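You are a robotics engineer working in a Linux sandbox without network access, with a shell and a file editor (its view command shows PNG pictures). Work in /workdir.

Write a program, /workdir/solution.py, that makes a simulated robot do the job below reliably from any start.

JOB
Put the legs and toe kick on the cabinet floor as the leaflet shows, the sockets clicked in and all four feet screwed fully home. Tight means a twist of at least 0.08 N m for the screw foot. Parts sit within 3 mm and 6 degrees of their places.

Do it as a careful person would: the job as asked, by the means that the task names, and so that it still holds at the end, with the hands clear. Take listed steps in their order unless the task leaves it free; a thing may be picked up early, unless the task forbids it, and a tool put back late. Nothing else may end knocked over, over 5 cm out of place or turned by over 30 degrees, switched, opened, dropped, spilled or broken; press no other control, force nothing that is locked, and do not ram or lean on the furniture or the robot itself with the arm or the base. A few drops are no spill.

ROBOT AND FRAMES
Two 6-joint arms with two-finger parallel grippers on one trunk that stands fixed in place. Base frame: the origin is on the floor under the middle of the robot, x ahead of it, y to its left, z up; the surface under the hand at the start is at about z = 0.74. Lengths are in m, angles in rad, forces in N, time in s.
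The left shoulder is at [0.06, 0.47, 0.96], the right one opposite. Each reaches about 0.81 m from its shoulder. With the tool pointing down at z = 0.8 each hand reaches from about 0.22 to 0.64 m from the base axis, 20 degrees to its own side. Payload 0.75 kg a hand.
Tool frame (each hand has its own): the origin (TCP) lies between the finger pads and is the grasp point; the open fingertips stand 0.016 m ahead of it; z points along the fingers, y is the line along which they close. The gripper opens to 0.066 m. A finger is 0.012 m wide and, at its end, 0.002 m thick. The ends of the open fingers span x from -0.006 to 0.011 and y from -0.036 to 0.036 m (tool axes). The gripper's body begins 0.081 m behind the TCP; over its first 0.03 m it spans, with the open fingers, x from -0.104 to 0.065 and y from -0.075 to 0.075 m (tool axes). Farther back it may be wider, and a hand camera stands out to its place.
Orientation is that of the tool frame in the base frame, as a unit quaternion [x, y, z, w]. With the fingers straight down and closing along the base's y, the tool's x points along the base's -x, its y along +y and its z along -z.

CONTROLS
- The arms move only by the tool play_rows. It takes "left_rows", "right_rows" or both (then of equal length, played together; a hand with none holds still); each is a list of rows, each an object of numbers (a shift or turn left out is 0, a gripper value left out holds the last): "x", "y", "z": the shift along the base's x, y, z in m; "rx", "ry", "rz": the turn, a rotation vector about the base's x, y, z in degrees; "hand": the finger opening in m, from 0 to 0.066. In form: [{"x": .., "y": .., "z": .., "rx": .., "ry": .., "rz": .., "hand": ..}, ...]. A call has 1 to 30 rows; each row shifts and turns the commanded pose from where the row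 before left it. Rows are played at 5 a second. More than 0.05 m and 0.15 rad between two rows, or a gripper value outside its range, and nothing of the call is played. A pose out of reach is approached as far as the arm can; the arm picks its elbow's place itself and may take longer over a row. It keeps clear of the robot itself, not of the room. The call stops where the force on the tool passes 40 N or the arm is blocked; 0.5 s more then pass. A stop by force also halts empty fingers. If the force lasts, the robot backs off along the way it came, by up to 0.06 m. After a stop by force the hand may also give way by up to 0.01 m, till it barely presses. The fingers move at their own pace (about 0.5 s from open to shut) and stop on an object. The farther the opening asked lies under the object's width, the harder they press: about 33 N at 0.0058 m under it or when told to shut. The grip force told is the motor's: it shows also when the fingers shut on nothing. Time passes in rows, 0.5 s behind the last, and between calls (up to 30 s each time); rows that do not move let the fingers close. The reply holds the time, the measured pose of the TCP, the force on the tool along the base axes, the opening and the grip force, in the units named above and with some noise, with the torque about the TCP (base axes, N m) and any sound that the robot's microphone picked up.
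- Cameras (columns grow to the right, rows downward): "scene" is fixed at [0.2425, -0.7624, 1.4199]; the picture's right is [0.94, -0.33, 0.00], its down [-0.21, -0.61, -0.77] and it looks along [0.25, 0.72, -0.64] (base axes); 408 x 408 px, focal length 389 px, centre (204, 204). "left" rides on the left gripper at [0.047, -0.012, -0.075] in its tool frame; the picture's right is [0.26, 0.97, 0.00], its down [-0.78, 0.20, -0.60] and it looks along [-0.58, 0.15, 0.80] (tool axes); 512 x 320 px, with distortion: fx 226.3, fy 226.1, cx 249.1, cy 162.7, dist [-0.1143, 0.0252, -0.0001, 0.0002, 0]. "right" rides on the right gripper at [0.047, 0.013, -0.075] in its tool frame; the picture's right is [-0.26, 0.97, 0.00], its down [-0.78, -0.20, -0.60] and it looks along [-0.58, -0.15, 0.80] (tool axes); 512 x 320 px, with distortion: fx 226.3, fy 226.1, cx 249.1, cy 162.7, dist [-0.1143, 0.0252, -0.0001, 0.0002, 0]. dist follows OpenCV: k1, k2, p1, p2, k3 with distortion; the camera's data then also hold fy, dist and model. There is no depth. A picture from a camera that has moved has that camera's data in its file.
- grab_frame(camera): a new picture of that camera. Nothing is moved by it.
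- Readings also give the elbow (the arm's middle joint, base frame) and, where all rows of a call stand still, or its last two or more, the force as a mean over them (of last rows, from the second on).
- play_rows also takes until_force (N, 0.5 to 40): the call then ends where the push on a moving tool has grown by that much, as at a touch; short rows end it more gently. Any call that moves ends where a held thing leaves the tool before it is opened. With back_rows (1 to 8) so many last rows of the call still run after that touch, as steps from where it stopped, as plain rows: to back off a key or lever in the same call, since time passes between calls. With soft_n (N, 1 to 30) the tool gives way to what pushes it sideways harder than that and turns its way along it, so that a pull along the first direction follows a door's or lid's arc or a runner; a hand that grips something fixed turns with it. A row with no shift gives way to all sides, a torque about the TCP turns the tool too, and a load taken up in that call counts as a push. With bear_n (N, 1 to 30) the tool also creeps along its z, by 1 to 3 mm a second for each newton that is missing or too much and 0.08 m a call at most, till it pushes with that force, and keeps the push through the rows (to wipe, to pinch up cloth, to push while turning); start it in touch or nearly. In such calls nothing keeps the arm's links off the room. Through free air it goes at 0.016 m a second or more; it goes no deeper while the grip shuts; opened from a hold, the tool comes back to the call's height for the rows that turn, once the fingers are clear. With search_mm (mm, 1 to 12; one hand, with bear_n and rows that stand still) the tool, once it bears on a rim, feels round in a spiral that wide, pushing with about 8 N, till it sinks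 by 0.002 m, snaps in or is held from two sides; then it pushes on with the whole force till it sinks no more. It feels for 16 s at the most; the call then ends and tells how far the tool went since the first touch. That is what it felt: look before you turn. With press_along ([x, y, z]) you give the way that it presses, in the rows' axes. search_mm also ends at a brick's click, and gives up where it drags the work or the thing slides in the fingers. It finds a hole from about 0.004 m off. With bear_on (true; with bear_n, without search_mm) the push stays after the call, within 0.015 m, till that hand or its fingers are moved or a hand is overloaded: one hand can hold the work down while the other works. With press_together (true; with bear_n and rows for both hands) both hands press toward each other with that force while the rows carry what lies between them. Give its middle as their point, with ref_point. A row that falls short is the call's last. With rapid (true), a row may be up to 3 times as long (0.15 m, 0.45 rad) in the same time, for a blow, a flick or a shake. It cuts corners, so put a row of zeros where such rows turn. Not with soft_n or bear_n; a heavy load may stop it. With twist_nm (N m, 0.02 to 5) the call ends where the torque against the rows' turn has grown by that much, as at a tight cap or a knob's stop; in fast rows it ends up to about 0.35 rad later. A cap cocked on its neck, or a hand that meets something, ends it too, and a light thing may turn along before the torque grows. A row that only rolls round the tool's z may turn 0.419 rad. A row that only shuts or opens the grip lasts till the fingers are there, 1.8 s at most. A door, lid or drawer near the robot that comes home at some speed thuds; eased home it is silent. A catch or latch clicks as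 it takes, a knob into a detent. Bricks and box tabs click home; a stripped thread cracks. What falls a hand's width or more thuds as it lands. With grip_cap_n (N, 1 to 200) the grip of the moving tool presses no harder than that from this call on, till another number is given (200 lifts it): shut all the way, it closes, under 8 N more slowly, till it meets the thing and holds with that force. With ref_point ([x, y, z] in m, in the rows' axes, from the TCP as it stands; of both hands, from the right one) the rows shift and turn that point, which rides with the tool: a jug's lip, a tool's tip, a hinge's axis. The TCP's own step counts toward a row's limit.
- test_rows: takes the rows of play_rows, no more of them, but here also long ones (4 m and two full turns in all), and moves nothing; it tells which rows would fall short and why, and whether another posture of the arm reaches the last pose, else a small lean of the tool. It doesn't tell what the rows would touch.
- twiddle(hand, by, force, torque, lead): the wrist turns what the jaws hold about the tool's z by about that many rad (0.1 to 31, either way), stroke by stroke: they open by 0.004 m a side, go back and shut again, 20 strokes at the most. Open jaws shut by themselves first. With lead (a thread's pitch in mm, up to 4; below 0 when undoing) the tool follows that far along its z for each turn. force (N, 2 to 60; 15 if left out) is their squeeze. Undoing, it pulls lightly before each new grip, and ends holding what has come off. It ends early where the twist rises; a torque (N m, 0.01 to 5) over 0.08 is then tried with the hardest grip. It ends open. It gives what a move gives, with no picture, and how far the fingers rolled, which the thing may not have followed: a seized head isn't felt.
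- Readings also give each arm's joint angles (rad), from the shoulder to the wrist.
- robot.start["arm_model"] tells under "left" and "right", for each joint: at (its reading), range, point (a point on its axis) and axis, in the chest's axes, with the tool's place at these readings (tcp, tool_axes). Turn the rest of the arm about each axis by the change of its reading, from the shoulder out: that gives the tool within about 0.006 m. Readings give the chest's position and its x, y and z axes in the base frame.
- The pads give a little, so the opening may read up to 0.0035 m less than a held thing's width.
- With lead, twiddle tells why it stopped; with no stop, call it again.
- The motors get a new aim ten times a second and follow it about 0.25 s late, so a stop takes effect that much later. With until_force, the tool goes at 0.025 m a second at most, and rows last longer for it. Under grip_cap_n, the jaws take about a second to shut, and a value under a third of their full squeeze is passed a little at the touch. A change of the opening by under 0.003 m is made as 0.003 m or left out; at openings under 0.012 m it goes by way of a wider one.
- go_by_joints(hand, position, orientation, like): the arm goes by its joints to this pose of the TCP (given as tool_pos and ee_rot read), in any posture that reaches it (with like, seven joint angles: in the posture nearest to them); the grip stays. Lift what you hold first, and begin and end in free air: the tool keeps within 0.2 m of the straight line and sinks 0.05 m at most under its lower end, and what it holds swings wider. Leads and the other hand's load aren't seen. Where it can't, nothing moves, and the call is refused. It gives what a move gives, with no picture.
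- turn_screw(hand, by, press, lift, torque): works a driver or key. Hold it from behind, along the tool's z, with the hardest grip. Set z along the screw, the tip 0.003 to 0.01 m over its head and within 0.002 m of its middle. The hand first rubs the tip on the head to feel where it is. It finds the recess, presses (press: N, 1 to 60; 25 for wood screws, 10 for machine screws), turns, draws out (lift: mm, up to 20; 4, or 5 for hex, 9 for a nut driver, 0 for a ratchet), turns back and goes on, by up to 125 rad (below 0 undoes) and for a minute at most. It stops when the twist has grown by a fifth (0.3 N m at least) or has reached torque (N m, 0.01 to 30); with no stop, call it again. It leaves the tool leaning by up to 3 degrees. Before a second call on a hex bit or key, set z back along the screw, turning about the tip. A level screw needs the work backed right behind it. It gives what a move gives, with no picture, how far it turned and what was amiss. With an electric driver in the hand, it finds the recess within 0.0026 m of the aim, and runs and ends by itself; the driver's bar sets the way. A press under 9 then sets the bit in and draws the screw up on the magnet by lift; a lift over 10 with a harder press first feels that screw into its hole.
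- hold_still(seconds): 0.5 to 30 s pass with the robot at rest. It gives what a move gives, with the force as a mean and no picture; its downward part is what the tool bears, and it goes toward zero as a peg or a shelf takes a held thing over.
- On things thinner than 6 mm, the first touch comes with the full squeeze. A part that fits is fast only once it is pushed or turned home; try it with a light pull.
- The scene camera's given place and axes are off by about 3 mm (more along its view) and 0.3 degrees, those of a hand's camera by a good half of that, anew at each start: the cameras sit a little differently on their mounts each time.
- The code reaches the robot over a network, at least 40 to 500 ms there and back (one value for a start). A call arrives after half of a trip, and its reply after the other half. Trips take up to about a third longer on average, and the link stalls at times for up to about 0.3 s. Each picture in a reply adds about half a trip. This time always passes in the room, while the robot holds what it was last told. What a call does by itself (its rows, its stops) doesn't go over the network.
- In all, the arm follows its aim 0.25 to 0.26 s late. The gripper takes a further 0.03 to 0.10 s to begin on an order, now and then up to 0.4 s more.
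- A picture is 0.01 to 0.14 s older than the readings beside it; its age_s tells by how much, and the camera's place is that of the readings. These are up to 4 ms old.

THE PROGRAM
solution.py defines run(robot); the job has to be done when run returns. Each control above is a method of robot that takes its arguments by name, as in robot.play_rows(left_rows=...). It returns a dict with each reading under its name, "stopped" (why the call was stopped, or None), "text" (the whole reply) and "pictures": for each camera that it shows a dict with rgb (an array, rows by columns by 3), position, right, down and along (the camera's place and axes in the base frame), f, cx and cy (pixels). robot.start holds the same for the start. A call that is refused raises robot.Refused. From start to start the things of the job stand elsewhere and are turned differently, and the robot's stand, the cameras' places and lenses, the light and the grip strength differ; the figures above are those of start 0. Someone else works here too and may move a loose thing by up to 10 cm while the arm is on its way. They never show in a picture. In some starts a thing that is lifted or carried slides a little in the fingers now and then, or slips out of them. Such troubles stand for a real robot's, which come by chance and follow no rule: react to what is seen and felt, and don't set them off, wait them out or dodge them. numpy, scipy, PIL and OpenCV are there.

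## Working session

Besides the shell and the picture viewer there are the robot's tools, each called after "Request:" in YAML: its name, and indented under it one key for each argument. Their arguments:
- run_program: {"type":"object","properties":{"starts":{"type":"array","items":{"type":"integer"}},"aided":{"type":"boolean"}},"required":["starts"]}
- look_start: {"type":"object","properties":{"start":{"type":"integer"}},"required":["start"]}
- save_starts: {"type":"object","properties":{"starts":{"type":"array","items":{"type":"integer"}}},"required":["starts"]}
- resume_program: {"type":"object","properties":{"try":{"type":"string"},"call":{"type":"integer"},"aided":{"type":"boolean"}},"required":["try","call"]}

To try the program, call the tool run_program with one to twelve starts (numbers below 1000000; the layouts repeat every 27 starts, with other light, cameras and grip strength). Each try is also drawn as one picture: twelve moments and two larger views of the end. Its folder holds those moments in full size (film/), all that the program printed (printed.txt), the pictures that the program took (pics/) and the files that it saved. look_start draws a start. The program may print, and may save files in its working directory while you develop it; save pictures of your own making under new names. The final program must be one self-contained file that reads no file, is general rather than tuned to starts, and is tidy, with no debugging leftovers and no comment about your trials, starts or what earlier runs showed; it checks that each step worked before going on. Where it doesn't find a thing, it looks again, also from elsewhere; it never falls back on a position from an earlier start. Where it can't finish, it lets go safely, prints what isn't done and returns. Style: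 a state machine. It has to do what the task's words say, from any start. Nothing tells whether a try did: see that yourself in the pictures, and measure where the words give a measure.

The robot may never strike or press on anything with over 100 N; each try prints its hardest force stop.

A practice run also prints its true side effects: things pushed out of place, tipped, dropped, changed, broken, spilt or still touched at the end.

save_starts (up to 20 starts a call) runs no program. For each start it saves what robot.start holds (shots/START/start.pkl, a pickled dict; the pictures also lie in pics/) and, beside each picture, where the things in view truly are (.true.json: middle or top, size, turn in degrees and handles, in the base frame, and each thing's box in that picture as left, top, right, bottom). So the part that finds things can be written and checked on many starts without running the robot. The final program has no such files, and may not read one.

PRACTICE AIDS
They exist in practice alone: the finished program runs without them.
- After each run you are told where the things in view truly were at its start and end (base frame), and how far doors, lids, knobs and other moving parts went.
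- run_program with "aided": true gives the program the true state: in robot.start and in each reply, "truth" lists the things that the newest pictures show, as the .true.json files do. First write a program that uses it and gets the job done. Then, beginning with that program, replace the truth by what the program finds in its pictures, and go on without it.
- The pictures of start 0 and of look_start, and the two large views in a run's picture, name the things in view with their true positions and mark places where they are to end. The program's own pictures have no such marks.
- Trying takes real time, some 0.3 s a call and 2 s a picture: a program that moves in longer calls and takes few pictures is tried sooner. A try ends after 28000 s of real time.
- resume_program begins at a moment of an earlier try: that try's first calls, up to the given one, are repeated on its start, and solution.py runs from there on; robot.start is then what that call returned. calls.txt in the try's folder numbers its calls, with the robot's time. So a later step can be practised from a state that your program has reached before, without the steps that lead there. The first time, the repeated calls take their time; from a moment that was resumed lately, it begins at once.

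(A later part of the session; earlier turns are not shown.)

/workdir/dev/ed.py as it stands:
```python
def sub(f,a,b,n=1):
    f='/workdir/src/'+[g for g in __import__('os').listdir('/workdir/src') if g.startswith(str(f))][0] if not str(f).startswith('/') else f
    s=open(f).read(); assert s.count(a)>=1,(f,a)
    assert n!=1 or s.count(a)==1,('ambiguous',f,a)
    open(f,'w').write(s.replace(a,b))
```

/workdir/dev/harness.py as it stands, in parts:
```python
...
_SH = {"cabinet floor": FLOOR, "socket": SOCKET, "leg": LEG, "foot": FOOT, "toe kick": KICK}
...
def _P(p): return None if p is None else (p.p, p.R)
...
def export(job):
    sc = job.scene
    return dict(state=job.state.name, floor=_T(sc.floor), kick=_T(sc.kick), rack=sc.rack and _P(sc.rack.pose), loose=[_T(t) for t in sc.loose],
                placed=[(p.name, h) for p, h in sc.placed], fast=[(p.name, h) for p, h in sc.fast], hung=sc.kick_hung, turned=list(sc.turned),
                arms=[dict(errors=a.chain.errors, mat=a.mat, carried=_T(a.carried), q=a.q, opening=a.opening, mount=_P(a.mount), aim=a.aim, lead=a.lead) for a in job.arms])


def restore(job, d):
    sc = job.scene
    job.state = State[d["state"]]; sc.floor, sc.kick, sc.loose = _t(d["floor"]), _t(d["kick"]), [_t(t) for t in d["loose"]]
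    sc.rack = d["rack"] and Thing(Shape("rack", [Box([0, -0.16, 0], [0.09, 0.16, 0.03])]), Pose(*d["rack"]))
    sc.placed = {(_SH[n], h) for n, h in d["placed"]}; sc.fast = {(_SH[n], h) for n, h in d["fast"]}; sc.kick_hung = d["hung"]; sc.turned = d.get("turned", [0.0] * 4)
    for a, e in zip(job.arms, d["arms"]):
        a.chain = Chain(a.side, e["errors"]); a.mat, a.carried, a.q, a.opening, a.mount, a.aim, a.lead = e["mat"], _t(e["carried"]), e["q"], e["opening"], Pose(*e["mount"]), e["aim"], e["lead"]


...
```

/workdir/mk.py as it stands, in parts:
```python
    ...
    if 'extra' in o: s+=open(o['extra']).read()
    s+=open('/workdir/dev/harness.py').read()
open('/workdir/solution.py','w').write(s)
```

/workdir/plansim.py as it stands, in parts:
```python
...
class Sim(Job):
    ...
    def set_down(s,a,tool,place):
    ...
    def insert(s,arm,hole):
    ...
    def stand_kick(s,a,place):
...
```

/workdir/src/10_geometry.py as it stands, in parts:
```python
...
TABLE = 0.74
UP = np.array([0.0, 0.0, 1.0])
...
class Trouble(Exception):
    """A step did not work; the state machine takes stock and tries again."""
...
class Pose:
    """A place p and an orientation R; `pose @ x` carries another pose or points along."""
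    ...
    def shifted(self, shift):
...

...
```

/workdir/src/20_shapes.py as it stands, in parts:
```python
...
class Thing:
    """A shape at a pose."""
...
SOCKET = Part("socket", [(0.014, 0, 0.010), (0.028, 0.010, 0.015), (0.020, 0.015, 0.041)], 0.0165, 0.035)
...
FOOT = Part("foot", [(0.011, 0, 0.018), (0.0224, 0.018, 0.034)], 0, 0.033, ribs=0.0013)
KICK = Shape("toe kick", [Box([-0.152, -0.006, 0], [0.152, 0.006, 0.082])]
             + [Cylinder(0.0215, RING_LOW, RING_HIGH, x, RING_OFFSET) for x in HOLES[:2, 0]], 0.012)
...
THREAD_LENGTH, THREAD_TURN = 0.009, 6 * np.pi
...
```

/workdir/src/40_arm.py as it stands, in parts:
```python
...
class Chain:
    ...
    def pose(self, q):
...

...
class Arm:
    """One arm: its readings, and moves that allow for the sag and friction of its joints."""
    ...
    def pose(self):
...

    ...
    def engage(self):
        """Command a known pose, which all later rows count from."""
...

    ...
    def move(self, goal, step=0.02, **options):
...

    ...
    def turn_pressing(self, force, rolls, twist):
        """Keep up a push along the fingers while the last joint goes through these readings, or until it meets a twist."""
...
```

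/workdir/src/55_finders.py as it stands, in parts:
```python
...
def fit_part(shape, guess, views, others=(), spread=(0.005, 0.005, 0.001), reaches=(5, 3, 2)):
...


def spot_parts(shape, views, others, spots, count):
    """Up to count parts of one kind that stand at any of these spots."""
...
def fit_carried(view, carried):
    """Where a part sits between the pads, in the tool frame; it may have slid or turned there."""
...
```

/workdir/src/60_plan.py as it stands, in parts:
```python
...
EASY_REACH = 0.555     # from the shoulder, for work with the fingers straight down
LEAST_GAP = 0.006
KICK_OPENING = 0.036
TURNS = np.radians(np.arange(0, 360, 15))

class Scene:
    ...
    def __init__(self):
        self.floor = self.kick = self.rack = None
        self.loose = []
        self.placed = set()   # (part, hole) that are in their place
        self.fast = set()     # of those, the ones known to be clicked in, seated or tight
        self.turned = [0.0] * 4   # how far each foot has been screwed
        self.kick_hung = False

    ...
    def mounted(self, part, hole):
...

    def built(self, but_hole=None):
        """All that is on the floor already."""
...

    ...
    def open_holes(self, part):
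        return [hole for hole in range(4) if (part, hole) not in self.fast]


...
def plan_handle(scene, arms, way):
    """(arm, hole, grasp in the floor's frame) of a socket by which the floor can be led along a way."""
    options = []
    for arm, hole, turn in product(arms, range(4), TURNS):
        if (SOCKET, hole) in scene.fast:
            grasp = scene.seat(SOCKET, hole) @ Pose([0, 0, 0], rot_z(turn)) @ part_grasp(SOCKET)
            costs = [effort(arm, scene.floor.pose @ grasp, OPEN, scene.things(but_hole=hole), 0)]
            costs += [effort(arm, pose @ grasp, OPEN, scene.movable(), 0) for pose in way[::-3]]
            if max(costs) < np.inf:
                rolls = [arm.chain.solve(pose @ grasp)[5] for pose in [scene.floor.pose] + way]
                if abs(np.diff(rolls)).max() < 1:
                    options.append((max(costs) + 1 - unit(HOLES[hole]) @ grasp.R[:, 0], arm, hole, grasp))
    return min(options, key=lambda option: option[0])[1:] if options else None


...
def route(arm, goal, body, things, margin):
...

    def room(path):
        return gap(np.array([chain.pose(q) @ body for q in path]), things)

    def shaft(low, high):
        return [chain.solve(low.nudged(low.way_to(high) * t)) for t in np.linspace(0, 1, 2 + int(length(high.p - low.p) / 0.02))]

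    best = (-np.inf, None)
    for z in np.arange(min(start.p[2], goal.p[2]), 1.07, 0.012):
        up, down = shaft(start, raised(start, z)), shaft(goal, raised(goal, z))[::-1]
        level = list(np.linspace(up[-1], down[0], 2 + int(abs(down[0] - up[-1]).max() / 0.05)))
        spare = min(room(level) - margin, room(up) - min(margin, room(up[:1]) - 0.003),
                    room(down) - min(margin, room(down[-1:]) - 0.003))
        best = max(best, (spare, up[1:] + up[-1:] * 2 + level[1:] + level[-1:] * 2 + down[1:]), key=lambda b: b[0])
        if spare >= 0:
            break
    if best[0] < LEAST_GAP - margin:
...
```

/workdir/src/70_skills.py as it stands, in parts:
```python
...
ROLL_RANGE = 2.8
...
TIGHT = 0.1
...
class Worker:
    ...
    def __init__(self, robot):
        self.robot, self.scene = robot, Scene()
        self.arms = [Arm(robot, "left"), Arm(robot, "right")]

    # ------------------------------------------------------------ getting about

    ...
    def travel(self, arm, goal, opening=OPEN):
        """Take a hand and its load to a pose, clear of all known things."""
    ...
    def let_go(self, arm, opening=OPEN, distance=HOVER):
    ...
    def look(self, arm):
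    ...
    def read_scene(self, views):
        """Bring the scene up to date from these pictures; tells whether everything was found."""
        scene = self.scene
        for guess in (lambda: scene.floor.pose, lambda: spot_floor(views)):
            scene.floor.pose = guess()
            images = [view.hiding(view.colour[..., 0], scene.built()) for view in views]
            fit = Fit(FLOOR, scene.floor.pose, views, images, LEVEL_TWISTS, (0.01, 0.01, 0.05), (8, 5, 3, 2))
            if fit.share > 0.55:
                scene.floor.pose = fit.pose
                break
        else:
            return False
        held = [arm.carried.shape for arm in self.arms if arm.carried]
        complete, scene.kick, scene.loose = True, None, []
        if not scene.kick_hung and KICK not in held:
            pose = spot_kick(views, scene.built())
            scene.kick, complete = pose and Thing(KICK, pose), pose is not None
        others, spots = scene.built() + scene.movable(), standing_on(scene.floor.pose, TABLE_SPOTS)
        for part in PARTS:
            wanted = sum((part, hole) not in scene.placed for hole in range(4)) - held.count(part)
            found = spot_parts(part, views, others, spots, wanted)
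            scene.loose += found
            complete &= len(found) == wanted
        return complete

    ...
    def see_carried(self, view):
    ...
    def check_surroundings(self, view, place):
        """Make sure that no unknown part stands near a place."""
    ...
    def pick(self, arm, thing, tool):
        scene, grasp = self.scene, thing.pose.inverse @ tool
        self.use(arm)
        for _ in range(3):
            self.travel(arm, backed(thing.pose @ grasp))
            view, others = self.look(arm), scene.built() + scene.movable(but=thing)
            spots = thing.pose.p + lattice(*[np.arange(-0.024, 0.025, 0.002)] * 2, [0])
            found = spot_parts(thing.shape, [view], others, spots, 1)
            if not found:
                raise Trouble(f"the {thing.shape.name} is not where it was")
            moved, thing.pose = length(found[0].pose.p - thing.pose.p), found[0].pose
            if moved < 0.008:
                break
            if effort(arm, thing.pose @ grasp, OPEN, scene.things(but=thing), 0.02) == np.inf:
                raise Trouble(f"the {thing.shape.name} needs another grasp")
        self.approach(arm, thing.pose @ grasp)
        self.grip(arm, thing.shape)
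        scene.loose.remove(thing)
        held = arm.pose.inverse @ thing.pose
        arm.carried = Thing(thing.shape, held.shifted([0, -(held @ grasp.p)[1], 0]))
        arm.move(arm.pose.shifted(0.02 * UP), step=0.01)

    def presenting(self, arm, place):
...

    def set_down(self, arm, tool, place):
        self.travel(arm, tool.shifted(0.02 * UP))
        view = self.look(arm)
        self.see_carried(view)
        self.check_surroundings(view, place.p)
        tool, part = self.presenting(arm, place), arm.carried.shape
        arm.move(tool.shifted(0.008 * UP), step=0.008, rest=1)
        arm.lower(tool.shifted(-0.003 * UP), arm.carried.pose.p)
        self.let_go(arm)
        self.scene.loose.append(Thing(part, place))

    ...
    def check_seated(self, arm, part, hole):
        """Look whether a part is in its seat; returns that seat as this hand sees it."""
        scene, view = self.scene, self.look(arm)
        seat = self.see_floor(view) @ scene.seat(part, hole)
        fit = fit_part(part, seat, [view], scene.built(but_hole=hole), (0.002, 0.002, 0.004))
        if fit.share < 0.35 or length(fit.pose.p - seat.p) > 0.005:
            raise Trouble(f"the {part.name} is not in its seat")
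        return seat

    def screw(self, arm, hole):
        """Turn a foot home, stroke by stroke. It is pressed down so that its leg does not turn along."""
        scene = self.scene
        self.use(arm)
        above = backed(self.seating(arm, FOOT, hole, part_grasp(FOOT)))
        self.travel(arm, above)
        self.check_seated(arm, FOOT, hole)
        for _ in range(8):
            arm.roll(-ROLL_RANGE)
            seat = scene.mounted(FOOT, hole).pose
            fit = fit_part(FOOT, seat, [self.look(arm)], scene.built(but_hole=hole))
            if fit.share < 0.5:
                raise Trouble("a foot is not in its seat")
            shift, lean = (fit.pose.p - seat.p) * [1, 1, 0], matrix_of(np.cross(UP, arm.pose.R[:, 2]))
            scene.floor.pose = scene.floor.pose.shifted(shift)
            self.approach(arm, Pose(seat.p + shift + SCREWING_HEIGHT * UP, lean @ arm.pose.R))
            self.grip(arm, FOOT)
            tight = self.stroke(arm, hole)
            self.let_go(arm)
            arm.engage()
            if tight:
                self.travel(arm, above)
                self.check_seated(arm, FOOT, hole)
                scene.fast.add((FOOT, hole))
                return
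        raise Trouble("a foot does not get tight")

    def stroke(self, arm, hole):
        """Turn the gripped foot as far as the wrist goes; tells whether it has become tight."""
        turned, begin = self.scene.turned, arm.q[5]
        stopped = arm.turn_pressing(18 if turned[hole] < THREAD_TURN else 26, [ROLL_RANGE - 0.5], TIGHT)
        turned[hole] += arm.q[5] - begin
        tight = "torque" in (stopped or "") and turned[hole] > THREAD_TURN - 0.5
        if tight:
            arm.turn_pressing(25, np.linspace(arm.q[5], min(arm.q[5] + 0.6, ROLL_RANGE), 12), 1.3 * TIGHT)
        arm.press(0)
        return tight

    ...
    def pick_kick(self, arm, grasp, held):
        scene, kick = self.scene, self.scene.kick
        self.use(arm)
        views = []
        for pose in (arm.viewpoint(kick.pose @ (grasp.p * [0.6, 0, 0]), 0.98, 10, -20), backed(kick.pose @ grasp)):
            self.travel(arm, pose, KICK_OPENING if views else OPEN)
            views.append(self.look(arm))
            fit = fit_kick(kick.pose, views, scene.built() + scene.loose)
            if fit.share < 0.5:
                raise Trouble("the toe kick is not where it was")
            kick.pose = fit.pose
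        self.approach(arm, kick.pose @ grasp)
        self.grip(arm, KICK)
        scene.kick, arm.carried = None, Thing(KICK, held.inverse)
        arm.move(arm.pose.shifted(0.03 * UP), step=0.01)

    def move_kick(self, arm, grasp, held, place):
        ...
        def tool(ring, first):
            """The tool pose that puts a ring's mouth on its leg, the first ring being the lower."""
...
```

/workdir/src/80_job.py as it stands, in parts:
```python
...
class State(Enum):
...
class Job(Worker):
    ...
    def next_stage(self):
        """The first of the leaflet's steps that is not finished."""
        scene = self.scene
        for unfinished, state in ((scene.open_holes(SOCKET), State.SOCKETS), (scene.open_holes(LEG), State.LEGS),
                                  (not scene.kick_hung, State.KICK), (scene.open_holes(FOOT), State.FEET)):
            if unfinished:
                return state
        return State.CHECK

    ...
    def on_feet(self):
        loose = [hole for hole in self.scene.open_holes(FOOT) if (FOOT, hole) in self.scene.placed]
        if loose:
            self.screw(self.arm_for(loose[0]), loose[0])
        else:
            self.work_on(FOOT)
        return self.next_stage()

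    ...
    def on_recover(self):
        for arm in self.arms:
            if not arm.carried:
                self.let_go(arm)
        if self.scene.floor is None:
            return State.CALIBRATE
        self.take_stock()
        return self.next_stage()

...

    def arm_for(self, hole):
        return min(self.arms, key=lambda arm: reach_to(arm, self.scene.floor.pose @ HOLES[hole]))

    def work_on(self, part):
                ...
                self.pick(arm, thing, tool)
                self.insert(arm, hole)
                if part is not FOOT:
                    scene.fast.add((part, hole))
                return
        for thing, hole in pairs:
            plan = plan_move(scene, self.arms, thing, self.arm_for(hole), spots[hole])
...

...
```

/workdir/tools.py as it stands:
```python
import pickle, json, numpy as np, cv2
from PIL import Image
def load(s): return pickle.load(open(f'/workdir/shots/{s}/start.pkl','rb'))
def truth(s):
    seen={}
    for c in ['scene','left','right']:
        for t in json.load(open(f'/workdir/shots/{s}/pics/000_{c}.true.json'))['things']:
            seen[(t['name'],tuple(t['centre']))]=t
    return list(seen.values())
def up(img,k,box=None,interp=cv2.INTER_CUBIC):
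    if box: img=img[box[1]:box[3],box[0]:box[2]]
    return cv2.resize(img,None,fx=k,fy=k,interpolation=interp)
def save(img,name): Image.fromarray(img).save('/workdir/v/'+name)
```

```bash
cd /workdir && grep -h heard runs/032_start1/log.txt | cut -c1-200 | head; python - <<'EOF'
exec(open('/workdir/dev/ed.py').read())
# scene bookkeeping
sub(60,'''        self.placed = set()   # (part, hole) that are in their place
        self.fast = set()     # of those, the ones known to be clicked in, seated or tight
        self.turned = [0.0] * 4   # how far each foot has been screwed
''','''        self.placed = set()       # (part, hole) that are in their place
        self.turned = [0.0] * 4   # how far each foot has been screwed
        self.tight = set()        # holes whose foot is tight
''')
sub(60,'if (part, hole) not in self.fast]','if (part, hole) not in self.placed]')
sub(60,'        if (SOCKET, hole) in scene.fast:','        if (SOCKET, hole) in scene.placed:')
sub(60,'''    for z in np.arange(min(start.p[2], goal.p[2]), 1.07, 0.012):''','''    for z in np.arange(min(start.p[2], goal.p[2]) if arm.carried else OVER_PARTS, 1.07, 0.012):''')
sub(60,'''LEAST_GAP = 0.006
''','''LEAST_GAP = 0.006
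OVER_PARTS = TABLE + 0.125   # an empty hand at this height clears any standing part, known or not
''')
sub(70,'''                scene.fast.add((FOOT, hole))''','''                scene.tight.add(hole)''')
sub(70,'''fit_part(FOOT, seat, [self.look(arm)], scene.built(but_hole=hole))''','''fit_part(FOOT, seat, [self.look(arm)])''')
sub(70,'18 if turned[hole] < THREAD_TURN else 26','17 if turned[hole] < THREAD_TURN else 21')
sub(70,'arm.turn_pressing(25, np.linspace(arm.q[5], min(arm.q[5] + 0.6, ROLL_RANGE), 12), 1.3 * TIGHT)','arm.turn_pressing(21, np.linspace(arm.q[5], min(arm.q[5] + 0.6, ROLL_RANGE), 12), 1.25 * TIGHT)')
sub(70,'''            raise Trouble(f"the {part.name} is not in its seat")''','''            if part is not SOCKET and not scene.turned[hole]:
                scene.placed.remove((part, hole))
            raise Trouble(f"the {part.name} is not in its seat")''')
sub(70,'''            wanted = sum((part, hole) not in scene.placed for hole in range(4)) - held.count(part)
            found = spot_parts(part, views, others, spots, wanted)''','''            seats = [scene.mounted(part, hole).pose.p + rise * UP for hole in scene.open_holes(part) for rise in (0, 0.008)]
            wanted = len(scene.open_holes(part))
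            found = spot_parts(part, views, others, np.vstack([spots] + seats), wanted)''')
sub(70,'''        held = [arm.carried.shape for arm in self.arms if arm.carried]
''','')
sub(70,'if not scene.kick_hung and KICK not in held:','if not scene.kick_hung:')
sub(70,'''        arm.carried = Thing(thing.shape, held.shifted([0, -(held @ grasp.p)[1], 0]))
''','''        arm.carried = Thing(thing.shape, held.shifted([0, -(held @ grasp.p)[1], 0]))
        self.origin = thing.pose @ grasp, thing.pose
''')
sub(70,'''        scene.kick, arm.carried = None, Thing(KICK, held.inverse)
''','''        scene.kick, arm.carried = None, Thing(KICK, held.inverse)
        self.origin = kick.pose @ grasp, kick.pose
''')
sub(70,'''        self.arms = [Arm(robot, "left"), Arm(robot, "right")]
''','''        self.arms = [Arm(robot, "left"), Arm(robot, "right")]
        self.origin = None   # poses of the tool and of the carried thing when that was taken
''')
sub(70,'''    def set_down(self, arm, tool, place):
        self.travel(arm, tool.shifted(0.02 * UP))
        view = self.look(arm)
        self.see_carried(view)
        self.check_surroundings(view, place.p)
''','''    def set_down(self, arm, tool, place, checked=True):
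        self.travel(arm, tool.shifted(0.02 * UP))
        view = self.look(arm)
        if checked:
            self.see_carried(view)
            self.check_surroundings(view, place.p)
        else:
            arm.carried.pose = fit_carried(view, arm.carried) or arm.carried.pose
''')
sub(80,'''                                  (not scene.kick_hung, State.KICK), (scene.open_holes(FOOT), State.FEET)):''','''                                  (not scene.kick_hung, State.KICK), (len(scene.tight) < 4, State.FEET)):''')
sub(80,'''[hole for hole in self.scene.open_holes(FOOT) if (FOOT, hole) in self.scene.placed]''','''[hole for hole in range(4) if (FOOT, hole) in self.scene.placed and hole not in self.scene.tight]''')
sub(80,'''                self.insert(arm, hole)
                if part is not FOOT:
                    scene.fast.add((part, hole))
                return
''','''                return self.insert(arm, hole)
''')
sub(80,'''            if not arm.carried:
                self.let_go(arm)
        if self.scene.floor''','''            self.free_hand(arm)
        if self.scene.floor''')
sub(80,'''    def arm_for(self''','''    def free_hand(self, arm):
        """Get a hand away from the work, empty; what it carries goes back to where it was taken."""
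        if not arm.carried:
            if arm.pose.p[2] < TABLE + 0.2:
                self.let_go(arm)
            return arm.engage()
        arm.move(arm.pose.shifted(0.02 * UP), step=0.008, rest=1)
        arm.engage()
        if arm.carried.shape is KICK:
            return self.stand_kick(arm, self.origin[1])
        return self.set_down(arm, *self.origin, checked=False)

    def arm_for(self''')
sub('/workdir/dev/harness.py','fast=[(p.name, h) for p, h in sc.fast]','tight=set(sc.tight)')
sub('/workdir/dev/harness.py','sc.fast = {(_SH[n], h) for n, h in d["fast"]}','sc.tight = set(d.get("tight", ()))')
sub('/workdir/dev/harness.py','return dict(state=job.state.name,','return dict(state=job.state.name, origin=job.origin and [_P(p) for p in job.origin],')
sub('/workdir/dev/harness.py','    sc = job.scene\n    job.state =','    sc = job.scene; job.origin = d.get("origin") and tuple(Pose(*p) for p in d["origin"])\n    job.state =')
EOF
grep -n "fast" src/* plansim.py; cat plansim.py
```

```text
plansim.py:30:    def screw(s,a,h): s.scene.fast.add((FOOT,h))
import glob,sys,time
from tools import *
np.set_printoptions(precision=3,suppress=True,linewidth=190)
exec(compile(''.join(open(f).read() for f in sorted(glob.glob('/workdir/src/*.py'))),'src','exec'))
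class Sim(Job):
    def __init__(s,n):
        class R: start=load(n); Refused=KeyError
        super().__init__(R); s.log=[]; sc=s.scene
        T=truth(n)
        if n%27==20: T=T+[dict(name='cabinet leg',centre=[.45,.5,0],yaw=0)]
        for t in T:
            p=upright(*t['centre'][:2],yaw=np.radians(t['yaw']))
            if t['name']=='cabinet floor': sc.floor=Thing(FLOOR,p)
            elif t['name']=='toe kick': sc.kick=Thing(KICK,p@Pose([0,-.026,0]))
            else: sc.loose.append(Thing({'cabinet leg':LEG,'leg socket':SOCKET,'screw foot':FOOT}[t['name']],Pose(p.p)))
        f=sc.floor.pose; sc.rack=Thing(Shape("rack", [Box([0, -0.16, 0], [0.09, 0.16, 0.03])]), upright((f@FLOOR.skin)[:,0].max() + 0.002, f.p[1]))
        s.state=State.SOCKETS
        for a in s.arms: a.follow=(lambda a:lambda path,**k:setattr(a,'q',path[-1]))(a)
    def go(s,a,p): a.q=a.chain.solve(p)
    def pick(s,a,t,tool):
        s.use(a); s.travel(a,backed(tool)); s.scene.loose.remove(t); a.carried=Thing(t.shape,tool.inverse@t.pose); s.go(a,tool.shifted(.02*UP)); s.log.append(a.name[0].upper()+t.shape.name[0]+('%d'%round(np.degrees(np.pi-tool.lean)) if tool.lean<3 else ''))
    def set_down(s,a,tool,place):
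        s.travel(a,tool.shifted(.02*UP)); s.scene.loose.append(Thing(a.carried.shape,place)); a.carried=None; s.go(a,backed(tool)); s.log[-1]+='>(%d,%d)'%tuple(np.round(place.p[:2]*100))
    def insert(s,arm,hole):
        scene, part = s.scene, arm.carried.shape
        seat, depth = scene.seat(part, hole), SEAT_DEPTH[part]
        cost, tool = best_turn(arm, scene.floor.pose @ seat, arm.carried.pose.inverse, scene.things(but_hole=hole),depth + 0.02, scene.floor.pose.R @ unit(HOLES[hole]))
        assert cost<np.inf,s.log
        s.travel(arm, tool.shifted((depth + 0.018) * UP)); scene.placed.add((part,hole)); arm.carried=None; s.go(arm,backed(tool)); s.log[-1]+='.%d'%hole
    def screw(s,a,h): s.scene.fast.add((FOOT,h))
    def lead_floor(s,a,h,g,way):
        s.use(a); s.travel(a,backed(s.scene.floor.pose@g)); s.scene.floor.pose=way[-1]; s.go(a,backed(way[-1]@g)); s.log.append('%sFLOOR(%d,%d,%d)'%(a.name[0].upper(),*np.round(way[-1].p[:2]*100),np.degrees(way[-1].yaw)))
    def pick_kick(s,a,g,held):
        s.use(a); t=s.scene.kick.pose@g; s.travel(a,backed(t)); s.scene.kick=None; a.carried=Thing(KICK,held.inverse); s.go(a,t.shifted(.03*UP))
        s.log.append('%sKICK[s%d t%d l%d %s]'%(a.name[0].upper(),g.p[0]*1e3,np.degrees(np.arcsin(held.R[0,2])),np.degrees(np.arcsin(g.R[1,2])),'camup' if t.R[2,0]>.05 else ''))
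    def stand_kick(s,a,place):
        t=place@a.carried.pose.inverse; s.travel(a,t.shifted(.06*UP)); a.carried=None; s.scene.kick=Thing(KICK,place); s.go(a,backed(t)); s.log[-1]+='>(%d,%d,%d)'%(*np.round(place.p[:2]*100),np.degrees(place.yaw))
    def hang_kick(s,a):
        t=s.scene.floor.pose@KICK_SEAT@a.carried.pose.inverse; s.travel(a,t.shifted(.065*UP)); a.carried=None; s.scene.kick_hung=True; s.go(a,backed(t)); s.log[-1]+='HUNG'
    def on_recover(s): s.log.append('FAIL'); return State.DONE
if __name__=='__main__':
    for n in map(int,sys.argv[1:]):
        t0=time.time(); j=Sim(n); j.MOST_STEPS=45; j.run(); print(n,'%.0fs'%(time.time()-t0),' '.join(j.log),flush=True)
```

```bash
cd /workdir && sed -i 's/s.scene.fast.add((FOOT,h))/s.scene.tight.add(h)/' plansim.py && export OMP_NUM_THREADS=1 OPENBLAS_NUM_THREADS=1 && (python plansim.py $(seq 0 2 26) > /tmp/p0.txt 2>&1 & python plansim.py $(seq 1 2 26) > /tmp/p1.txt 2>&1; wait); cat /tmp/p0.txt /tmp/p1.txt | cut -c1-420
```

```text
0 8s Ls.2 Ls.0 Ls15>(32,-1) Rs.1 Ls>(32,2) Rs.3 Ll.0 Ll.2 Rl.3 Rl35>(48,-19) Rl.1 LKICK[s60 t-39 l-18 camup]>(57,36,75) LKICK[s0 t0 l0 ]HUNG Rf.3 Rf.1 Rf25>(39,6) Lf.0 Rf25>(39,6) Lf.2
2 6s Ls.0 Ls>(27,-1) Rs.1 Ls>(27,-1) Rs.3 LFLOOR(36,0,-90) Ls.2 Rl.3 Ll25>(38,8) Ll.2 Ll45>(30,3) Ll.0 Rl15>(30,-3) Rl.1 RKICK[s60 t-29 l13 camup]>(55,-21,-75) RKICK[s0 t0 l0 ]HUNG Rf.3 Rf.1 Rf>(33,0) Lf.0 Rf15>(33,0) Lf.2
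KICK: the toe kick cannot be brought into reach
4 9s Ls.2 Ls15>(33,-6) Rs.0 Rl>(51,-24) RFLOOR(36,-4,-79) Ls>(27,-1) Rs.1 Ls>(27,-1) Rs.3 Ll.2 Rl.3 Ll.0 Rl25>(35,-6) Rl.1 FAIL
6 7s Ls.0 Ls15>(31,-3) Rs.1 Ls15>(32,-3) Rs.3 LFLOOR(35,-1,-90) Ls.2 Rl.3 Rl.1 Ll25>(48,20) Ll.2 Ll25>(27,2) Ll.0 RKICK[s60 t-39 l0 camup]>(46,-33,-90) RKICK[s0 t0 l0 ]HUNG Rf.3 Rf.1 Rf15>(32,2) Lf.0 Rf>(32,-1) Lf.2
8 8s Ls.0 Ls>(27,-1) Rs.1 RFLOOR(35,2,-90) Ls.2 Ls>(27,-1) Rs.3 Rl.3 Ll.2 Ll.0 Rl15>(27,-1) Rl.1 LKICK[s30 t-39 l-18 camup]>(55,21,90) LKICK[s0 t0 l0 ]HUNG Rf.3 Rf.1 Rf>(32,2) Lf.0 Rf>(32,2) Lf.2
10 6s Ls.0 Ls15>(27,-1) Rs.1 Rl>(50,-24) RFLOOR(36,0,-90) Ls.2 Ls>(27,-1) Rs.3 Rl.3 Ll.2 Ll.0 Rl35>(30,-3) Rl.1 LKICK[s-60 t29 l20 camup]>(52,18,-90) LKICK[s0 t0 l0 ]HUNG Rf.3 Rf.1 Rf>(33,0) Lf.0 Rf>(33,0) Lf.2
12 7s Ls.0 Ls.2 Ls15>(32,-3) Rs.1 RFLOOR(36,0,-90) Ls>(27,-1) Rs.3 Ll.2 Rl.3 Ll.0 Ll15>(27,-1) Rl.1 RKICK[s60 t-39 l0 camup]>(58,-33,-90) RKICK[s0 t0 l0 ]HUNG Rf.3 Rf.1 Rf>(33,0) Lf.0 Rf>(33,0) Lf.2
14 7s Ls.0 Ls15>(33,-4) Rs.1 Ls15>(33,-4) Rs.3 RFLOOR(36,0,-90) Ls.2 Rl.3 Ll.2 Rl.1 Ll25>(30,3) Ll.0 RKICK[s60 t-39 l6 camup]>(52,-36,-90) RKICK[s0 t0 l0 ]HUNG Rf.3 Rf.1 Rf>(33,0) Lf.0 Rf15>(33,0) Lf.2
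16 6s Ls.0 Ls15>(34,-6) Rs.1 Ls15>(35,-6) Rs.3 LFLOOR(35,-6,-80) Ls.2 Ll.2 Rl.3 Ll.0 Rl35>(34,-6) Rl.1 RKICK[s60 t-39 l0 camup]>(49,-36,-90) RKICK[s0 t0 l0 ]HUNG Rf.1 Rf.3 Rf>(35,0) Lf.0 Rf>(35,0) Lf.2
18 6s Ls.0 Ls15>(34,-6) Rs.1 Ls15>(35,-6) Rs.3 LFLOOR(35,-3,-85) Ls.2 Ll.2 Rl.3 Ll.0 Rl15>(35,-6) Rl.1 LKICK[s0 t0 l24 ]>(55,21,-105) LKICK[s0 t0 l0 ]HUNG Rf.1 Rf.3 Rf>(32,0) Lf.0 Rf>(33,0) Lf.2
20 6s Ls.0 Ls15>(33,-4) Rs.1 Ls25>(33,-4) Rs.3 LFLOOR(35,-1,-90) Ls.2 Ll.2 Rl.1 Rl.3 Ll.0 RKICK[s60 t-39 l0 camup]>(48,-33,-90) RKICK[s0 t0 l0 ]HUNG Rf.3 Rf.1 Rf>(32,2) Lf.0 Rf>(32,-1) Lf.2
22 6s Ls.0 Ls>(33,0) Rs.1 Ls>(33,0) Rs.3 RFLOOR(36,0,-90) Ls.2 Ll.0 Ll.2 Rl.3 Rl.1 RKICK[s60 t-39 l0 camup]>(52,-36,-90) RKICK[s0 t0 l0 ]HUNG Rf.1 Rf.3 Rf>(33,0) Lf.0 Rf>(33,0) Lf.2
LEGS: no leg can be reached
24 2s Ls.0 Ls.2 Ls>(33,0) Rs.1 LFLOOR(36,0,-90) Ls>(27,-1) Rs.3 Ll.2 Rl.3 Rl.1 FAIL
KICK: the toe kick cannot be brought into reach
26 8s Ls.0 Ls15>(32,-3) Rs.1 Ls15>(31,-3) Rs.3 LFLOOR(35,-5,-80) Ls45>(36,6) Ls.2 Ll.0 Ll.2 Rl.3 Rl.1 FAIL
1 11s Ls.2 Ls.0 Ls15>(32,-3) Rs.1 RFLOOR(36,0,-90) Ls>(27,-1) Rs.3 Rl.1 Ll.2 Rl15>(38,-7) Rl.3 Ll35>(30,3) Ll.0 LKICK[s-60 t39 l6 camup]>(49,33,-90) LKICK[s0 t0 l0 ]HUNG Rf.3 Rf.1 Rf>(33,0) Lf.0 Rf>(33,0) Lf.2
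3 11s Ls.2 Ls.0 Ls>(32,-1) Rs.1 RFLOOR(36,0,-90) Ls>(27,-1) Rs.3 Rl.3 Rl.1 Ll.2 Ll.0 LKICK[s-60 t39 l6 camup]>(49,33,-90) LKICK[s0 t0 l0 ]HUNG Rf.3 Rf.1 Rf>(33,0) Lf.0 Rf>(33,0) Lf.2
5 10s Ls.0 Ls>(33,0) Rs.1 LFLOOR(36,0,-90) Ls.2 Ls>(27,-1) Rs.3 Rl.3 Ll.2 Ll.0 Rl.1 LKICK[s-60 t39 l6 camup]>(52,30,-90) LKICK[s0 t0 l0 ]HUNG Rf.1 Rf.3 Rf15>(33,3) Lf.0 Rf>(33,0) Lf.2
7 6s Rs15>(39,-9) Rs.0 Ls35>(38,-12) Rs.1 Ls35>(38,-12) Rs.3 Ll15>(48,20) Ll>(51,26) RFLOOR(35,-2,-90) Ls.2 Ll.2 Ll.0 Rl.3 Rl.1 RKICK[s0 t-29 l0 camup]HUNG Rf.1 Rf.3 Rf15>(32,0) Lf.0 Rf>(32,-1) Lf.2
9 7s Ls.0 Ls15>(33,-4) Rs.1 Ls15>(33,-4) Rs.3 LFLOOR(35,-5,-85) Ls.2 Ll.2 Rl.3 Ll.0 Rl.1 RKICK[s60 t-39 l0 camup]>(51,-39,-90) RKICK[s0 t0 l0 ]HUNG Rf.1 Rf.3 Rf>(35,0) Lf.0 Rf>(35,0) Lf.2
11 7s Ls.0 Ls35>(33,-4) Rs.1 Ls15>(33,-4) Rs.3 LFLOOR(36,0,-90) Ls.2 Ll.2 Rl.3 Rl.1 RKICK[s60 t-39 l0 camup]>(45,-30,-45) Rl45>(27,2) Ll.0 RKICK[s0 t0 l0 ]HUNG Rf.1 Rf.3 Rf>(33,0) Lf.0 Rf>(33,0) Lf.2
13 10s Ls.0 Ls.2 Ls15>(27,-4) Rs.1 LFLOOR(35,5,-100) Ls>(30,3) Rs.3 Rl.3 Ll.0 Rl.1 Ll15>(39,9) Ll.2 LKICK[s-60 t39 l0 camup]>(49,36,-90) LKICK[s0 t0 l0 ]HUNG Rf.3 Rf.1 Rf>(34,0) Lf.0 Rf>(34,0) Lf.2
15 6s Ls.0 Ls15>(27,-1) Rs.1 Ls15>(27,-1) Rs.3 RFLOOR(35,-1,-90) Ls.2 Ll.2 Rl.3 Ll.0 Rl.1 RKICK[s60 t-29 l13 ]>(51,-15,-90) RKICK[s0 t0 l0 ]HUNG Rf.3 Rf.1 Rf25>(32,2) Lf.0 Rf>(32,-1) Lf.2
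KICK: the toe kick cannot be brought into reach
17 8s Ls.0 Ls35>(27,-1) Rs.1 LFLOOR(35,-3,-90) Ls.2 Ls>(27,-1) Rs.3 Ll.2 Ll.0 Rl.3 Rl.1 FAIL
19 9s Ls.0 Ls>(30,-3) Rs.1 Ls>(30,-3) Rs.3 Ll>(47,18) LFLOOR(35,-2,-90) Ls.2 Ll.2 Rl.1 Rl.3 Ll15>(27,2) Ll.0 RKICK[s60 t-39 l0 camup]>(34,-36,-75) RKICK[s0 t0 l0 ]HUNG Rf.3 Rf.1 Rf>(32,0) Lf.0 Rf>(32,-1) Lf.2
21 5s Ls.0 Ls.2 Ls>(27,-1) Rs.1 Ls>(27,-1) Rs.3 Ll.2 Rl.1 Rl.3 Ll.0 RKICK[s-60 t29 l-20 camup]>(58,-33,90) RKICK[s0 t0 l0 ]HUNG Rf.3 Rf.1 Rf15>(32,2) Lf.0 Rf>(32,0) Lf.2
23 11s Ls.0 Ls>(32,-1) Rs.1 Ls>(32,-1) Rs.3 RFLOOR(36,0,-90) Ls.2 Rl.3 Ll.2 Ll15>(30,3) Ll.0 Rl15>(30,-3) Rl.1 LKICK[s-60 t39 l6 camup]>(51,30,-90) LKICK[s0 t0 l0 ]HUNG Rf.3 Rf.1 Rf15>(33,3) Lf.0 Rf>(33,0) Lf.2
25 9s Ls.2 Ls15>(35,-6) Rs.0 LFLOOR(36,-4,-80) Ls>(27,-1) Rs.1 Ls>(27,-1) Rs.3 Ll.2 Rl.3 Rl15>(35,-6) Rl.1 Ll15>(27,-1) Ll.0 RKICK[s60 t-39 l6 camup]>(42,-36,-90) RKICK[s0 t0 l0 ]HUNG Rf.1 Rf.3 Rf>(35,0) Lf.0 Rf>(34,0) Lf.2
```

```bash
cd /workdir && python mk.py v "stop=job.troubles>3"
```

```text
(no output)
```

Request:
run_program:
  starts: [0,2,3,5,6,7]
  aided: true

```text
start 0: the program ran to its end; ended at 1207 s after 463 calls; force stops 1, the hardest at 40 N; side effects: none; picture: runs/033_start0/film.png
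truly, at the start (base frame, m): cabinet floor middle [0.408, 0.037, 0.749], turned -101.0 degrees; cabinet leg middle [0.629, 0.429, 0.782], turned -72.0 degrees; cabinet leg middle [0.47, 0.452, 0.782], turned -34.0 degrees; cabinet leg middle [0.721, -0.28, 0.782], turned -111.0 degrees; cabinet leg middle [0.453, -0.429, 0.782], turned 62.0 degrees; toe kick middle [0.617, 0.027, 0.781], turned 88.0 degrees; leg socket middle [0.403, 0.329, 0.76], turned 139.0 degrees; leg socket middle [0.627, 0.292, 0.76], turned 30.0 degrees; leg socket middle [0.302, 0.388, 0.76], turned -102.0 degrees; leg socket middle [0.511, 0.27, 0.76], turned -166.0 degrees; screw foot middle [0.532, -0.268, 0.757], turned -169.0 degrees; screw foot middle [0.332, -0.361, 0.757], turned -41.0 degrees; screw foot middle [0.413, -0.222, 0.757], turned -118.0 degrees; screw foot middle [0.329, -0.244, 0.757], turned -93.0 degrees
truly, at the end (base frame, m): cabinet floor middle [0.379, 0.015, 0.749], turned -98.0 degrees; cabinet leg middle [0.346, 0.132, 0.806], turned -142.0 degrees; cabinet leg middle [0.475, 0.112, 0.806], turned -161.0 degrees; cabinet leg middle [0.314, -0.086, 0.806], turned -91.0 degrees; cabinet leg middle [0.442, -0.105, 0.806], turned 158.0 degrees; toe kick middle [0.617, 0.027, 0.781], turned 88.0 degrees; leg socket middle [0.314, -0.086, 0.768], turned 103.0 degrees; leg socket middle [0.442, -0.105, 0.768], turned 36.0 degrees; leg socket middle [0.475, 0.112, 0.768], turned 133.0 degrees; leg socket middle [0.346, 0.131, 0.768], turned 140.0 degrees; screw foot middle [0.532, -0.268, 0.757], turned -169.0 degrees; screw foot middle [0.332, -0.361, 0.757], turned -41.0 degrees; screw foot middle [0.413, -0.222, 0.757], turned -118.0 degrees; screw foot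 middle [0.329, -0.244, 0.757], turned -93.0 degrees
SOCKETS: the seat of a socket is out of reach
SOCKETS: the socket is not where it was
KICK: the toe kick cannot be brought into reach
KICK: the toe kick cannot be brought into reach
troubles 4 calls 463

start 2: the program ran to its end; ended at 994 s after 317 calls; force stops 0; side effects: cl socket0 on the floor; cl socket1 on the floor; cl socket2 on the floor; picture: runs/033_start2/film.png
truly, at the start (base frame, m): cabinet floor middle [0.465, -0.06, 0.749], turned -93.0 degrees; cabinet leg middle [0.638, 0.159, 0.782], turned 177.0 degrees; cabinet leg middle [0.705, 0.171, 0.782], turned 70.0 degrees; cabinet leg middle [0.642, -0.373, 0.782], turned -80.0 degrees; cabinet leg middle [0.581, -0.427, 0.782], turned 30.0 degrees; toe kick middle [0.671, -0.13, 0.781], turned -90.0 degrees; leg socket middle [0.552, 0.34, 0.76], turned 172.0 degrees; leg socket middle [0.363, 0.185, 0.76], turned 145.0 degrees; leg socket middle [0.405, 0.309, 0.76], turned 110.0 degrees; leg socket middle [0.48, 0.213, 0.76], turned -179.0 degrees; screw foot middle [0.457, -0.454, 0.757], turned -130.0 degrees; screw foot middle [0.478, -0.3, 0.757], turned -82.0 degrees; screw foot middle [0.666, -0.523, 0.757], turned 162.0 degrees; screw foot middle [0.397, -0.279, 0.757], turned 174.0 degrees
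truly, at the end (base frame, m): cabinet floor middle [0.465, -0.06, 0.749], turned -93.0 degrees; cabinet leg middle [0.638, 0.159, 0.782], turned 177.0 degrees; cabinet leg middle [0.705, 0.171, 0.782], turned 70.0 degrees; cabinet leg middle [0.642, -0.373, 0.782], turned -80.0 degrees; cabinet leg middle [0.581, -0.427, 0.782], turned 30.0 degrees; toe kick middle [0.671, -0.13, 0.781], turned -90.0 degrees; leg socket middle [0.349, 0.037, 0.022], turned 40.0 degrees; leg socket middle [0.434, -0.053, 0.02], turned 53.0 degrees; leg socket middle [0.343, -0.011, 0.02], turned -117.0 degrees; leg socket middle [0.421, 0.053, 0.768], turned 147.0 degrees; screw foot middle [0.457, -0.454, 0.757], turned -130.0 degrees; screw foot middle [0.478, -0.3, 0.757], turned -82.0 degrees; screw foot middle [0.666, -0.523, 0.757], turned 162.0 degrees; screw foot middle [0.397, -0.279, 0.757], turned 174.0 degrees
SOCKETS: the socket is not where it was
SOCKETS: the socket is not where it was
SOCKETS: the socket is not where it was
SOCKETS: the socket is not where it was
troubles 4 calls 317

start 3: the program ran to its end; ended at 1924 s after 800 calls; force stops 2, the hardest at 40 N; side effects: none; picture: runs/033_start3/film.png
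truly, at the start (base frame, m): cabinet floor middle [0.399, 0.023, 0.749], turned -89.0 degrees; cabinet leg middle [0.509, 0.34, 0.782], turned -134.0 degrees; cabinet leg middle [0.619, 0.395, 0.782], turned -179.0 degrees; cabinet leg middle [0.472, -0.265, 0.782], turned 87.0 degrees; cabinet leg middle [0.339, -0.303, 0.782], turned -152.0 degrees; toe kick middle [0.621, 0.02, 0.781], turned -90.0 degrees; leg socket middle [0.326, 0.276, 0.76], turned -72.0 degrees; leg socket middle [0.382, 0.38, 0.76], turned -32.0 degrees; leg socket middle [0.517, 0.239, 0.76], turned -107.0 degrees; leg socket middle [0.467, 0.447, 0.76], turned -93.0 degrees; screw foot middle [0.335, -0.207, 0.757], turned -104.0 degrees; screw foot middle [0.552, -0.348, 0.757], turned 103.0 degrees; screw foot middle [0.465, -0.2, 0.757], turned -75.0 degrees; screw foot middle [0.474, -0.349, 0.757], turned -52.0 degrees
truly, at the end (base frame, m): cabinet floor middle [0.366, 0.001, 0.749], turned -83.0 degrees; cabinet leg middle [0.431, 0.12, 0.806], turned 128.0 degrees; cabinet leg middle [0.302, 0.103, 0.806], turned 29.0 degrees; cabinet leg middle [0.46, -0.098, 0.806], turned 50.0 degrees; cabinet leg middle [0.33, -0.115, 0.806], turned 42.0 degrees; toe kick middle [0.306, -0.007, 0.799], turned -82.0 degrees; leg socket middle [0.302, 0.104, 0.768], turned -97.0 degrees; leg socket middle [0.331, -0.115, 0.768], turned -66.0 degrees; leg socket middle [0.431, 0.121, 0.768], turned 172.0 degrees; screw foot middle [0.33, -0.115, 0.847], turned -15.0 degrees; screw foot middle [0.328, -0.002, 0.775], turned 102.0 degrees; screw foot middle [0.46, -0.098, 0.847], turned -127.0 degrees; screw foot middle [0.302, 0.103, 0.847], turned 157.0 degrees
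SOCKETS: the left hand missed the socket
SOCKETS: the left hand missed the socket
KICK: the toe kick slipped out of the left hand
FEET: the foot is not where it was
troubles 4 calls 800

start 5: the program ran to its end; ended at 1574 s after 742 calls; force stops 1, the hardest at 40 N; side effects: none; picture: runs/033_start5/film.png
truly, at the start (base frame, m): cabinet floor middle [0.417, -0.014, 0.749], turned -86.0 degrees; cabinet leg middle [0.422, 0.308, 0.782], turned 30.0 degrees; cabinet leg middle [0.542, 0.266, 0.782], turned 139.0 degrees; cabinet leg middle [0.447, -0.251, 0.782], turned 45.0 degrees; cabinet leg middle [0.538, -0.222, 0.782], turned 164.0 degrees; toe kick middle [0.621, 0.02, 0.781], turned -90.0 degrees; leg socket middle [0.618, 0.293, 0.76], turned -111.0 degrees; leg socket middle [0.408, 0.395, 0.76], turned -91.0 degrees; leg socket middle [0.578, 0.446, 0.76], turned -56.0 degrees; leg socket middle [0.459, 0.222, 0.76], turned 122.0 degrees; screw foot middle [0.642, -0.258, 0.757], turned 109.0 degrees; screw foot middle [0.617, -0.341, 0.757], turned -69.0 degrees; screw foot middle [0.36, -0.319, 0.757], turned 20.0 degrees; screw foot middle [0.35, -0.237, 0.757], turned 18.0 degrees
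truly, at the end (base frame, m): cabinet floor middle [0.366, -0.001, 0.749], turned -89.0 degrees; cabinet leg middle [0.314, 0.108, 0.806], turned 161.0 degrees; cabinet leg middle [0.444, 0.11, 0.806], turned -114.0 degrees; cabinet leg middle [0.449, -0.109, 0.806], turned 92.0 degrees; cabinet leg middle [0.318, -0.112, 0.806], turned 128.0 degrees; toe kick middle [0.305, -0.002, 0.799], turned -89.0 degrees; leg socket middle [0.318, -0.112, 0.768], turned -94.0 degrees; leg socket middle [0.444, 0.111, 0.768], turned -165.0 degrees; leg socket middle [0.448, -0.109, 0.768], turned -53.0 degrees; leg socket middle [0.314, 0.108, 0.768], turned 108.0 degrees; screw foot middle [0.314, 0.108, 0.847], turned -136.0 degrees; screw foot middle [0.444, 0.11, 0.847], turned 10.0 degrees; screw foot middle [0.449, -0.109, 0.847], turned 67.0 degrees; screw foot middle [0.318, -0.112, 0.847], turned -80.0 degrees
troubles 0 calls 742

start 6: the program ran to its end; ended at 683 s after 247 calls; force stops 0; side effects: cl socket0 is still touched; picture: runs/033_start6/film.png
truly, at the start (base frame, m): cabinet floor middle [0.41, -0.066, 0.749], turned -89.0 degrees; cabinet leg middle [0.591, 0.113, 0.782], turned 110.0 degrees; cabinet leg middle [0.659, 0.175, 0.782], turned 112.0 degrees; cabinet leg middle [0.296, -0.392, 0.782], turned -22.0 degrees; cabinet leg middle [0.383, -0.325, 0.782], turned 174.0 degrees; toe kick middle [0.621, -0.08, 0.781], turned -90.0 degrees; leg socket middle [0.588, 0.229, 0.76], turned -6.0 degrees; leg socket middle [0.578, 0.321, 0.76], turned -8.0 degrees; leg socket middle [0.462, 0.192, 0.76], turned -12.0 degrees; leg socket middle [0.353, 0.277, 0.76], turned -31.0 degrees; screw foot middle [0.646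, -0.366, 0.757], turned -143.0 degrees; screw foot middle [0.527, -0.294, 0.757], turned 63.0 degrees; screw foot middle [0.375, -0.523, 0.757], turned 131.0 degrees; screw foot middle [0.518, -0.374, 0.757], turned 96.0 degrees
truly, at the end (base frame, m): cabinet floor middle [0.41, -0.064, 0.749], turned -89.0 degrees; cabinet leg middle [0.591, 0.113, 0.782], turned 110.0 degrees; cabinet leg middle [0.659, 0.175, 0.782], turned 112.0 degrees; cabinet leg middle [0.296, -0.392, 0.782], turned -22.0 degrees; cabinet leg middle [0.383, -0.325, 0.782], turned 174.0 degrees; toe kick middle [0.621, -0.08, 0.781], turned -90.0 degrees; leg socket middle [0.327, -0.048, 0.78], turned -42.0 degrees; leg socket middle [0.578, 0.321, 0.76], turned -8.0 degrees; leg socket middle [0.357, 0.045, 0.768], turned -41.0 degrees; leg socket middle [0.353, 0.277, 0.76], turned -31.0 degrees; screw foot middle [0.646, -0.366, 0.757], turned -143.0 degrees; screw foot middle [0.375, -0.523, 0.757], turned 131.0 degrees; screw foot middle [0.518, -0.374, 0.757], turned 96.0 degrees
SOCKETS: the seat of a socket is out of reach
SOCKETS: the left hand missed the socket
SOCKETS: the right hand missed the socket
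SOCKETS: the right hand missed the socket
troubles 4 calls 247

start 7: the program ran to its end; ended at 1879 s after 768 calls; force stops 0; side effects: none; picture: runs/033_start7/film.png
truly, at the start (base frame, m): cabinet floor middle [0.421, -0.152, 0.749], turned -87.0 degrees; cabinet leg middle [0.509, 0.063, 0.782], turned -147.0 degrees; cabinet leg middle [0.419, 0.076, 0.782], turned -40.0 degrees; cabinet leg middle [0.621, -0.412, 0.782], turned 51.0 degrees; cabinet leg middle [0.397, -0.418, 0.782], turned -146.0 degrees; toe kick middle [0.621, -0.13, 0.781], turned -90.0 degrees; leg socket middle [0.322, 0.095, 0.76], turned -63.0 degrees; leg socket middle [0.624, 0.233, 0.76], turned -178.0 degrees; leg socket middle [0.369, 0.226, 0.76], turned 102.0 degrees; leg socket middle [0.281, 0.227, 0.76], turned 97.0 degrees; screw foot middle [0.325, -0.383, 0.757], turned 105.0 degrees; screw foot middle [0.641, -0.336, 0.757], turned 97.0 degrees; screw foot middle [0.556, -0.377, 0.757], turned -86.0 degrees; screw foot middle [0.511, -0.52, 0.757], turned -107.0 degrees
truly, at the end (base frame, m): cabinet floor middle [0.358, -0.022, 0.749], turned -91.0 degrees; cabinet leg middle [0.44, 0.086, 0.806], turned 121.0 degrees; cabinet leg middle [0.31, 0.089, 0.806], turned -54.0 degrees; cabinet leg middle [0.306, -0.131, 0.806], turned 17.0 degrees; cabinet leg middle [0.436, -0.134, 0.806], turned -61.0 degrees; toe kick middle [0.297, -0.021, 0.799], turned -91.0 degrees; leg socket middle [0.31, 0.089, 0.768], turned 170.0 degrees; leg socket middle [0.435, -0.134, 0.768], turned -164.0 degrees; leg socket middle [0.305, -0.131, 0.768], turned -111.0 degrees; leg socket middle [0.44, 0.086, 0.768], turned 20.0 degrees;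 screw foot middle [0.306, -0.131, 0.847], turned 59.0 degrees; screw foot middle [0.635, -0.261, 0.757], turned 92.0 degrees; screw foot middle [0.436, -0.134, 0.847], turned 0.0 degrees; screw foot middle [0.511, -0.52, 0.757], turned -107.0 degrees; leaflet middle [0.82, -0.191, 0.873], turned -96.0 degrees
SOCKETS: the left hand missed the socket
SOCKETS: the left hand missed the socket
LEGS: the leg does not go in
FEET: the right hand missed the foot
troubles 4 calls 768
```

```bash
cd /workdir; cat > dev/s.sh <<'EOF'
#!/bin/bash
# short log
grep "STEP\|PRINT\|^> \|stopped\|END\|REFUSED\|Error" /workdir/runs/$1*/log.txt | cut -c1-${2:-150}
EOF
chmod +x dev/s.sh; dev/s.sh 033_start2
```

```text
STEP CALIBRATE call 0 t0 cpu0
> take_stock [16] #46
STEP SOCKETS call 76 t256 cpu9
> pick L socket@<[364.2 183.1 739.1] y0.0 l0.0> <[364.2 183.1 774.1] y135.0 l0.0> #76
PRINT SOCKETS: the socket is not where it was
STEP RECOVER call 79 t268 cpu9
> take_stock #83
STEP SOCKETS call 111 t364 cpu11
> pick L socket@<[481.9 209.2 739.3] y0.0 l0.0> <[481.9 209.2 774.3] y150.0 l0.0> #111
> insert L 0 #119
STEP SOCKETS call 134 t412 cpu12
> pick L socket@<[382.5 235.4 739. ] y0.0 l0.0> <[382.5 235.4 774. ] y120.0 l0.0> #134
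> set_down L <[270.   0. 775.] y120.0 l0.0> <[270.   0. 740.] y0.0 l0.0> #140
STEP SOCKETS call 148 t441 cpu12
> pick R socket@<[270.   0. 740.] y0.0 l0.0> <[270.   0. 775.] y-105.0 l0.0> #148
PRINT SOCKETS: the socket is not where it was
STEP RECOVER call 152 t456 cpu12
> take_stock #156
STEP SOCKETS call 215 t667 cpu18
> pick L socket@<[407.  306.  739.7] y0.0 l0.0> <[407.  306.  774.7] y150.0 l0.0> #215
> set_down L <[270.   0. 775.] y120.0 l0.0> <[270.   0. 740.] y0.0 l0.0> #223
STEP SOCKETS call 230 t708 cpu18
> pick R socket@<[270.   0. 740.] y0.0 l0.0> <[270.   0. 775.] y-105.0 l0.0> #230
PRINT SOCKETS: the socket is not where it was
STEP RECOVER call 234 t722 cpu18
> take_stock #238
STEP SOCKETS call 297 t934 cpu23
> pick L socket@<[553.8 336.3 739.4] y0.0 l0.0> <[553.8 336.3 774.4] y165.0 l0.0> #297
> set_down L <[270.   0. 775.] y120.0 l0.0> <[270.   0. 740.] y0.0 l0.0> #306
STEP SOCKETS call 313 t979 cpu24
> pick R socket@<[270.   0. 740.] y0.0 l0.0> <[270.   0. 775.] y-105.0 l0.0> #313
PRINT SOCKETS: the socket is not where it was
STEP RECOVER call 317 t993 cpu24
END call 317 t993 cpu24
```

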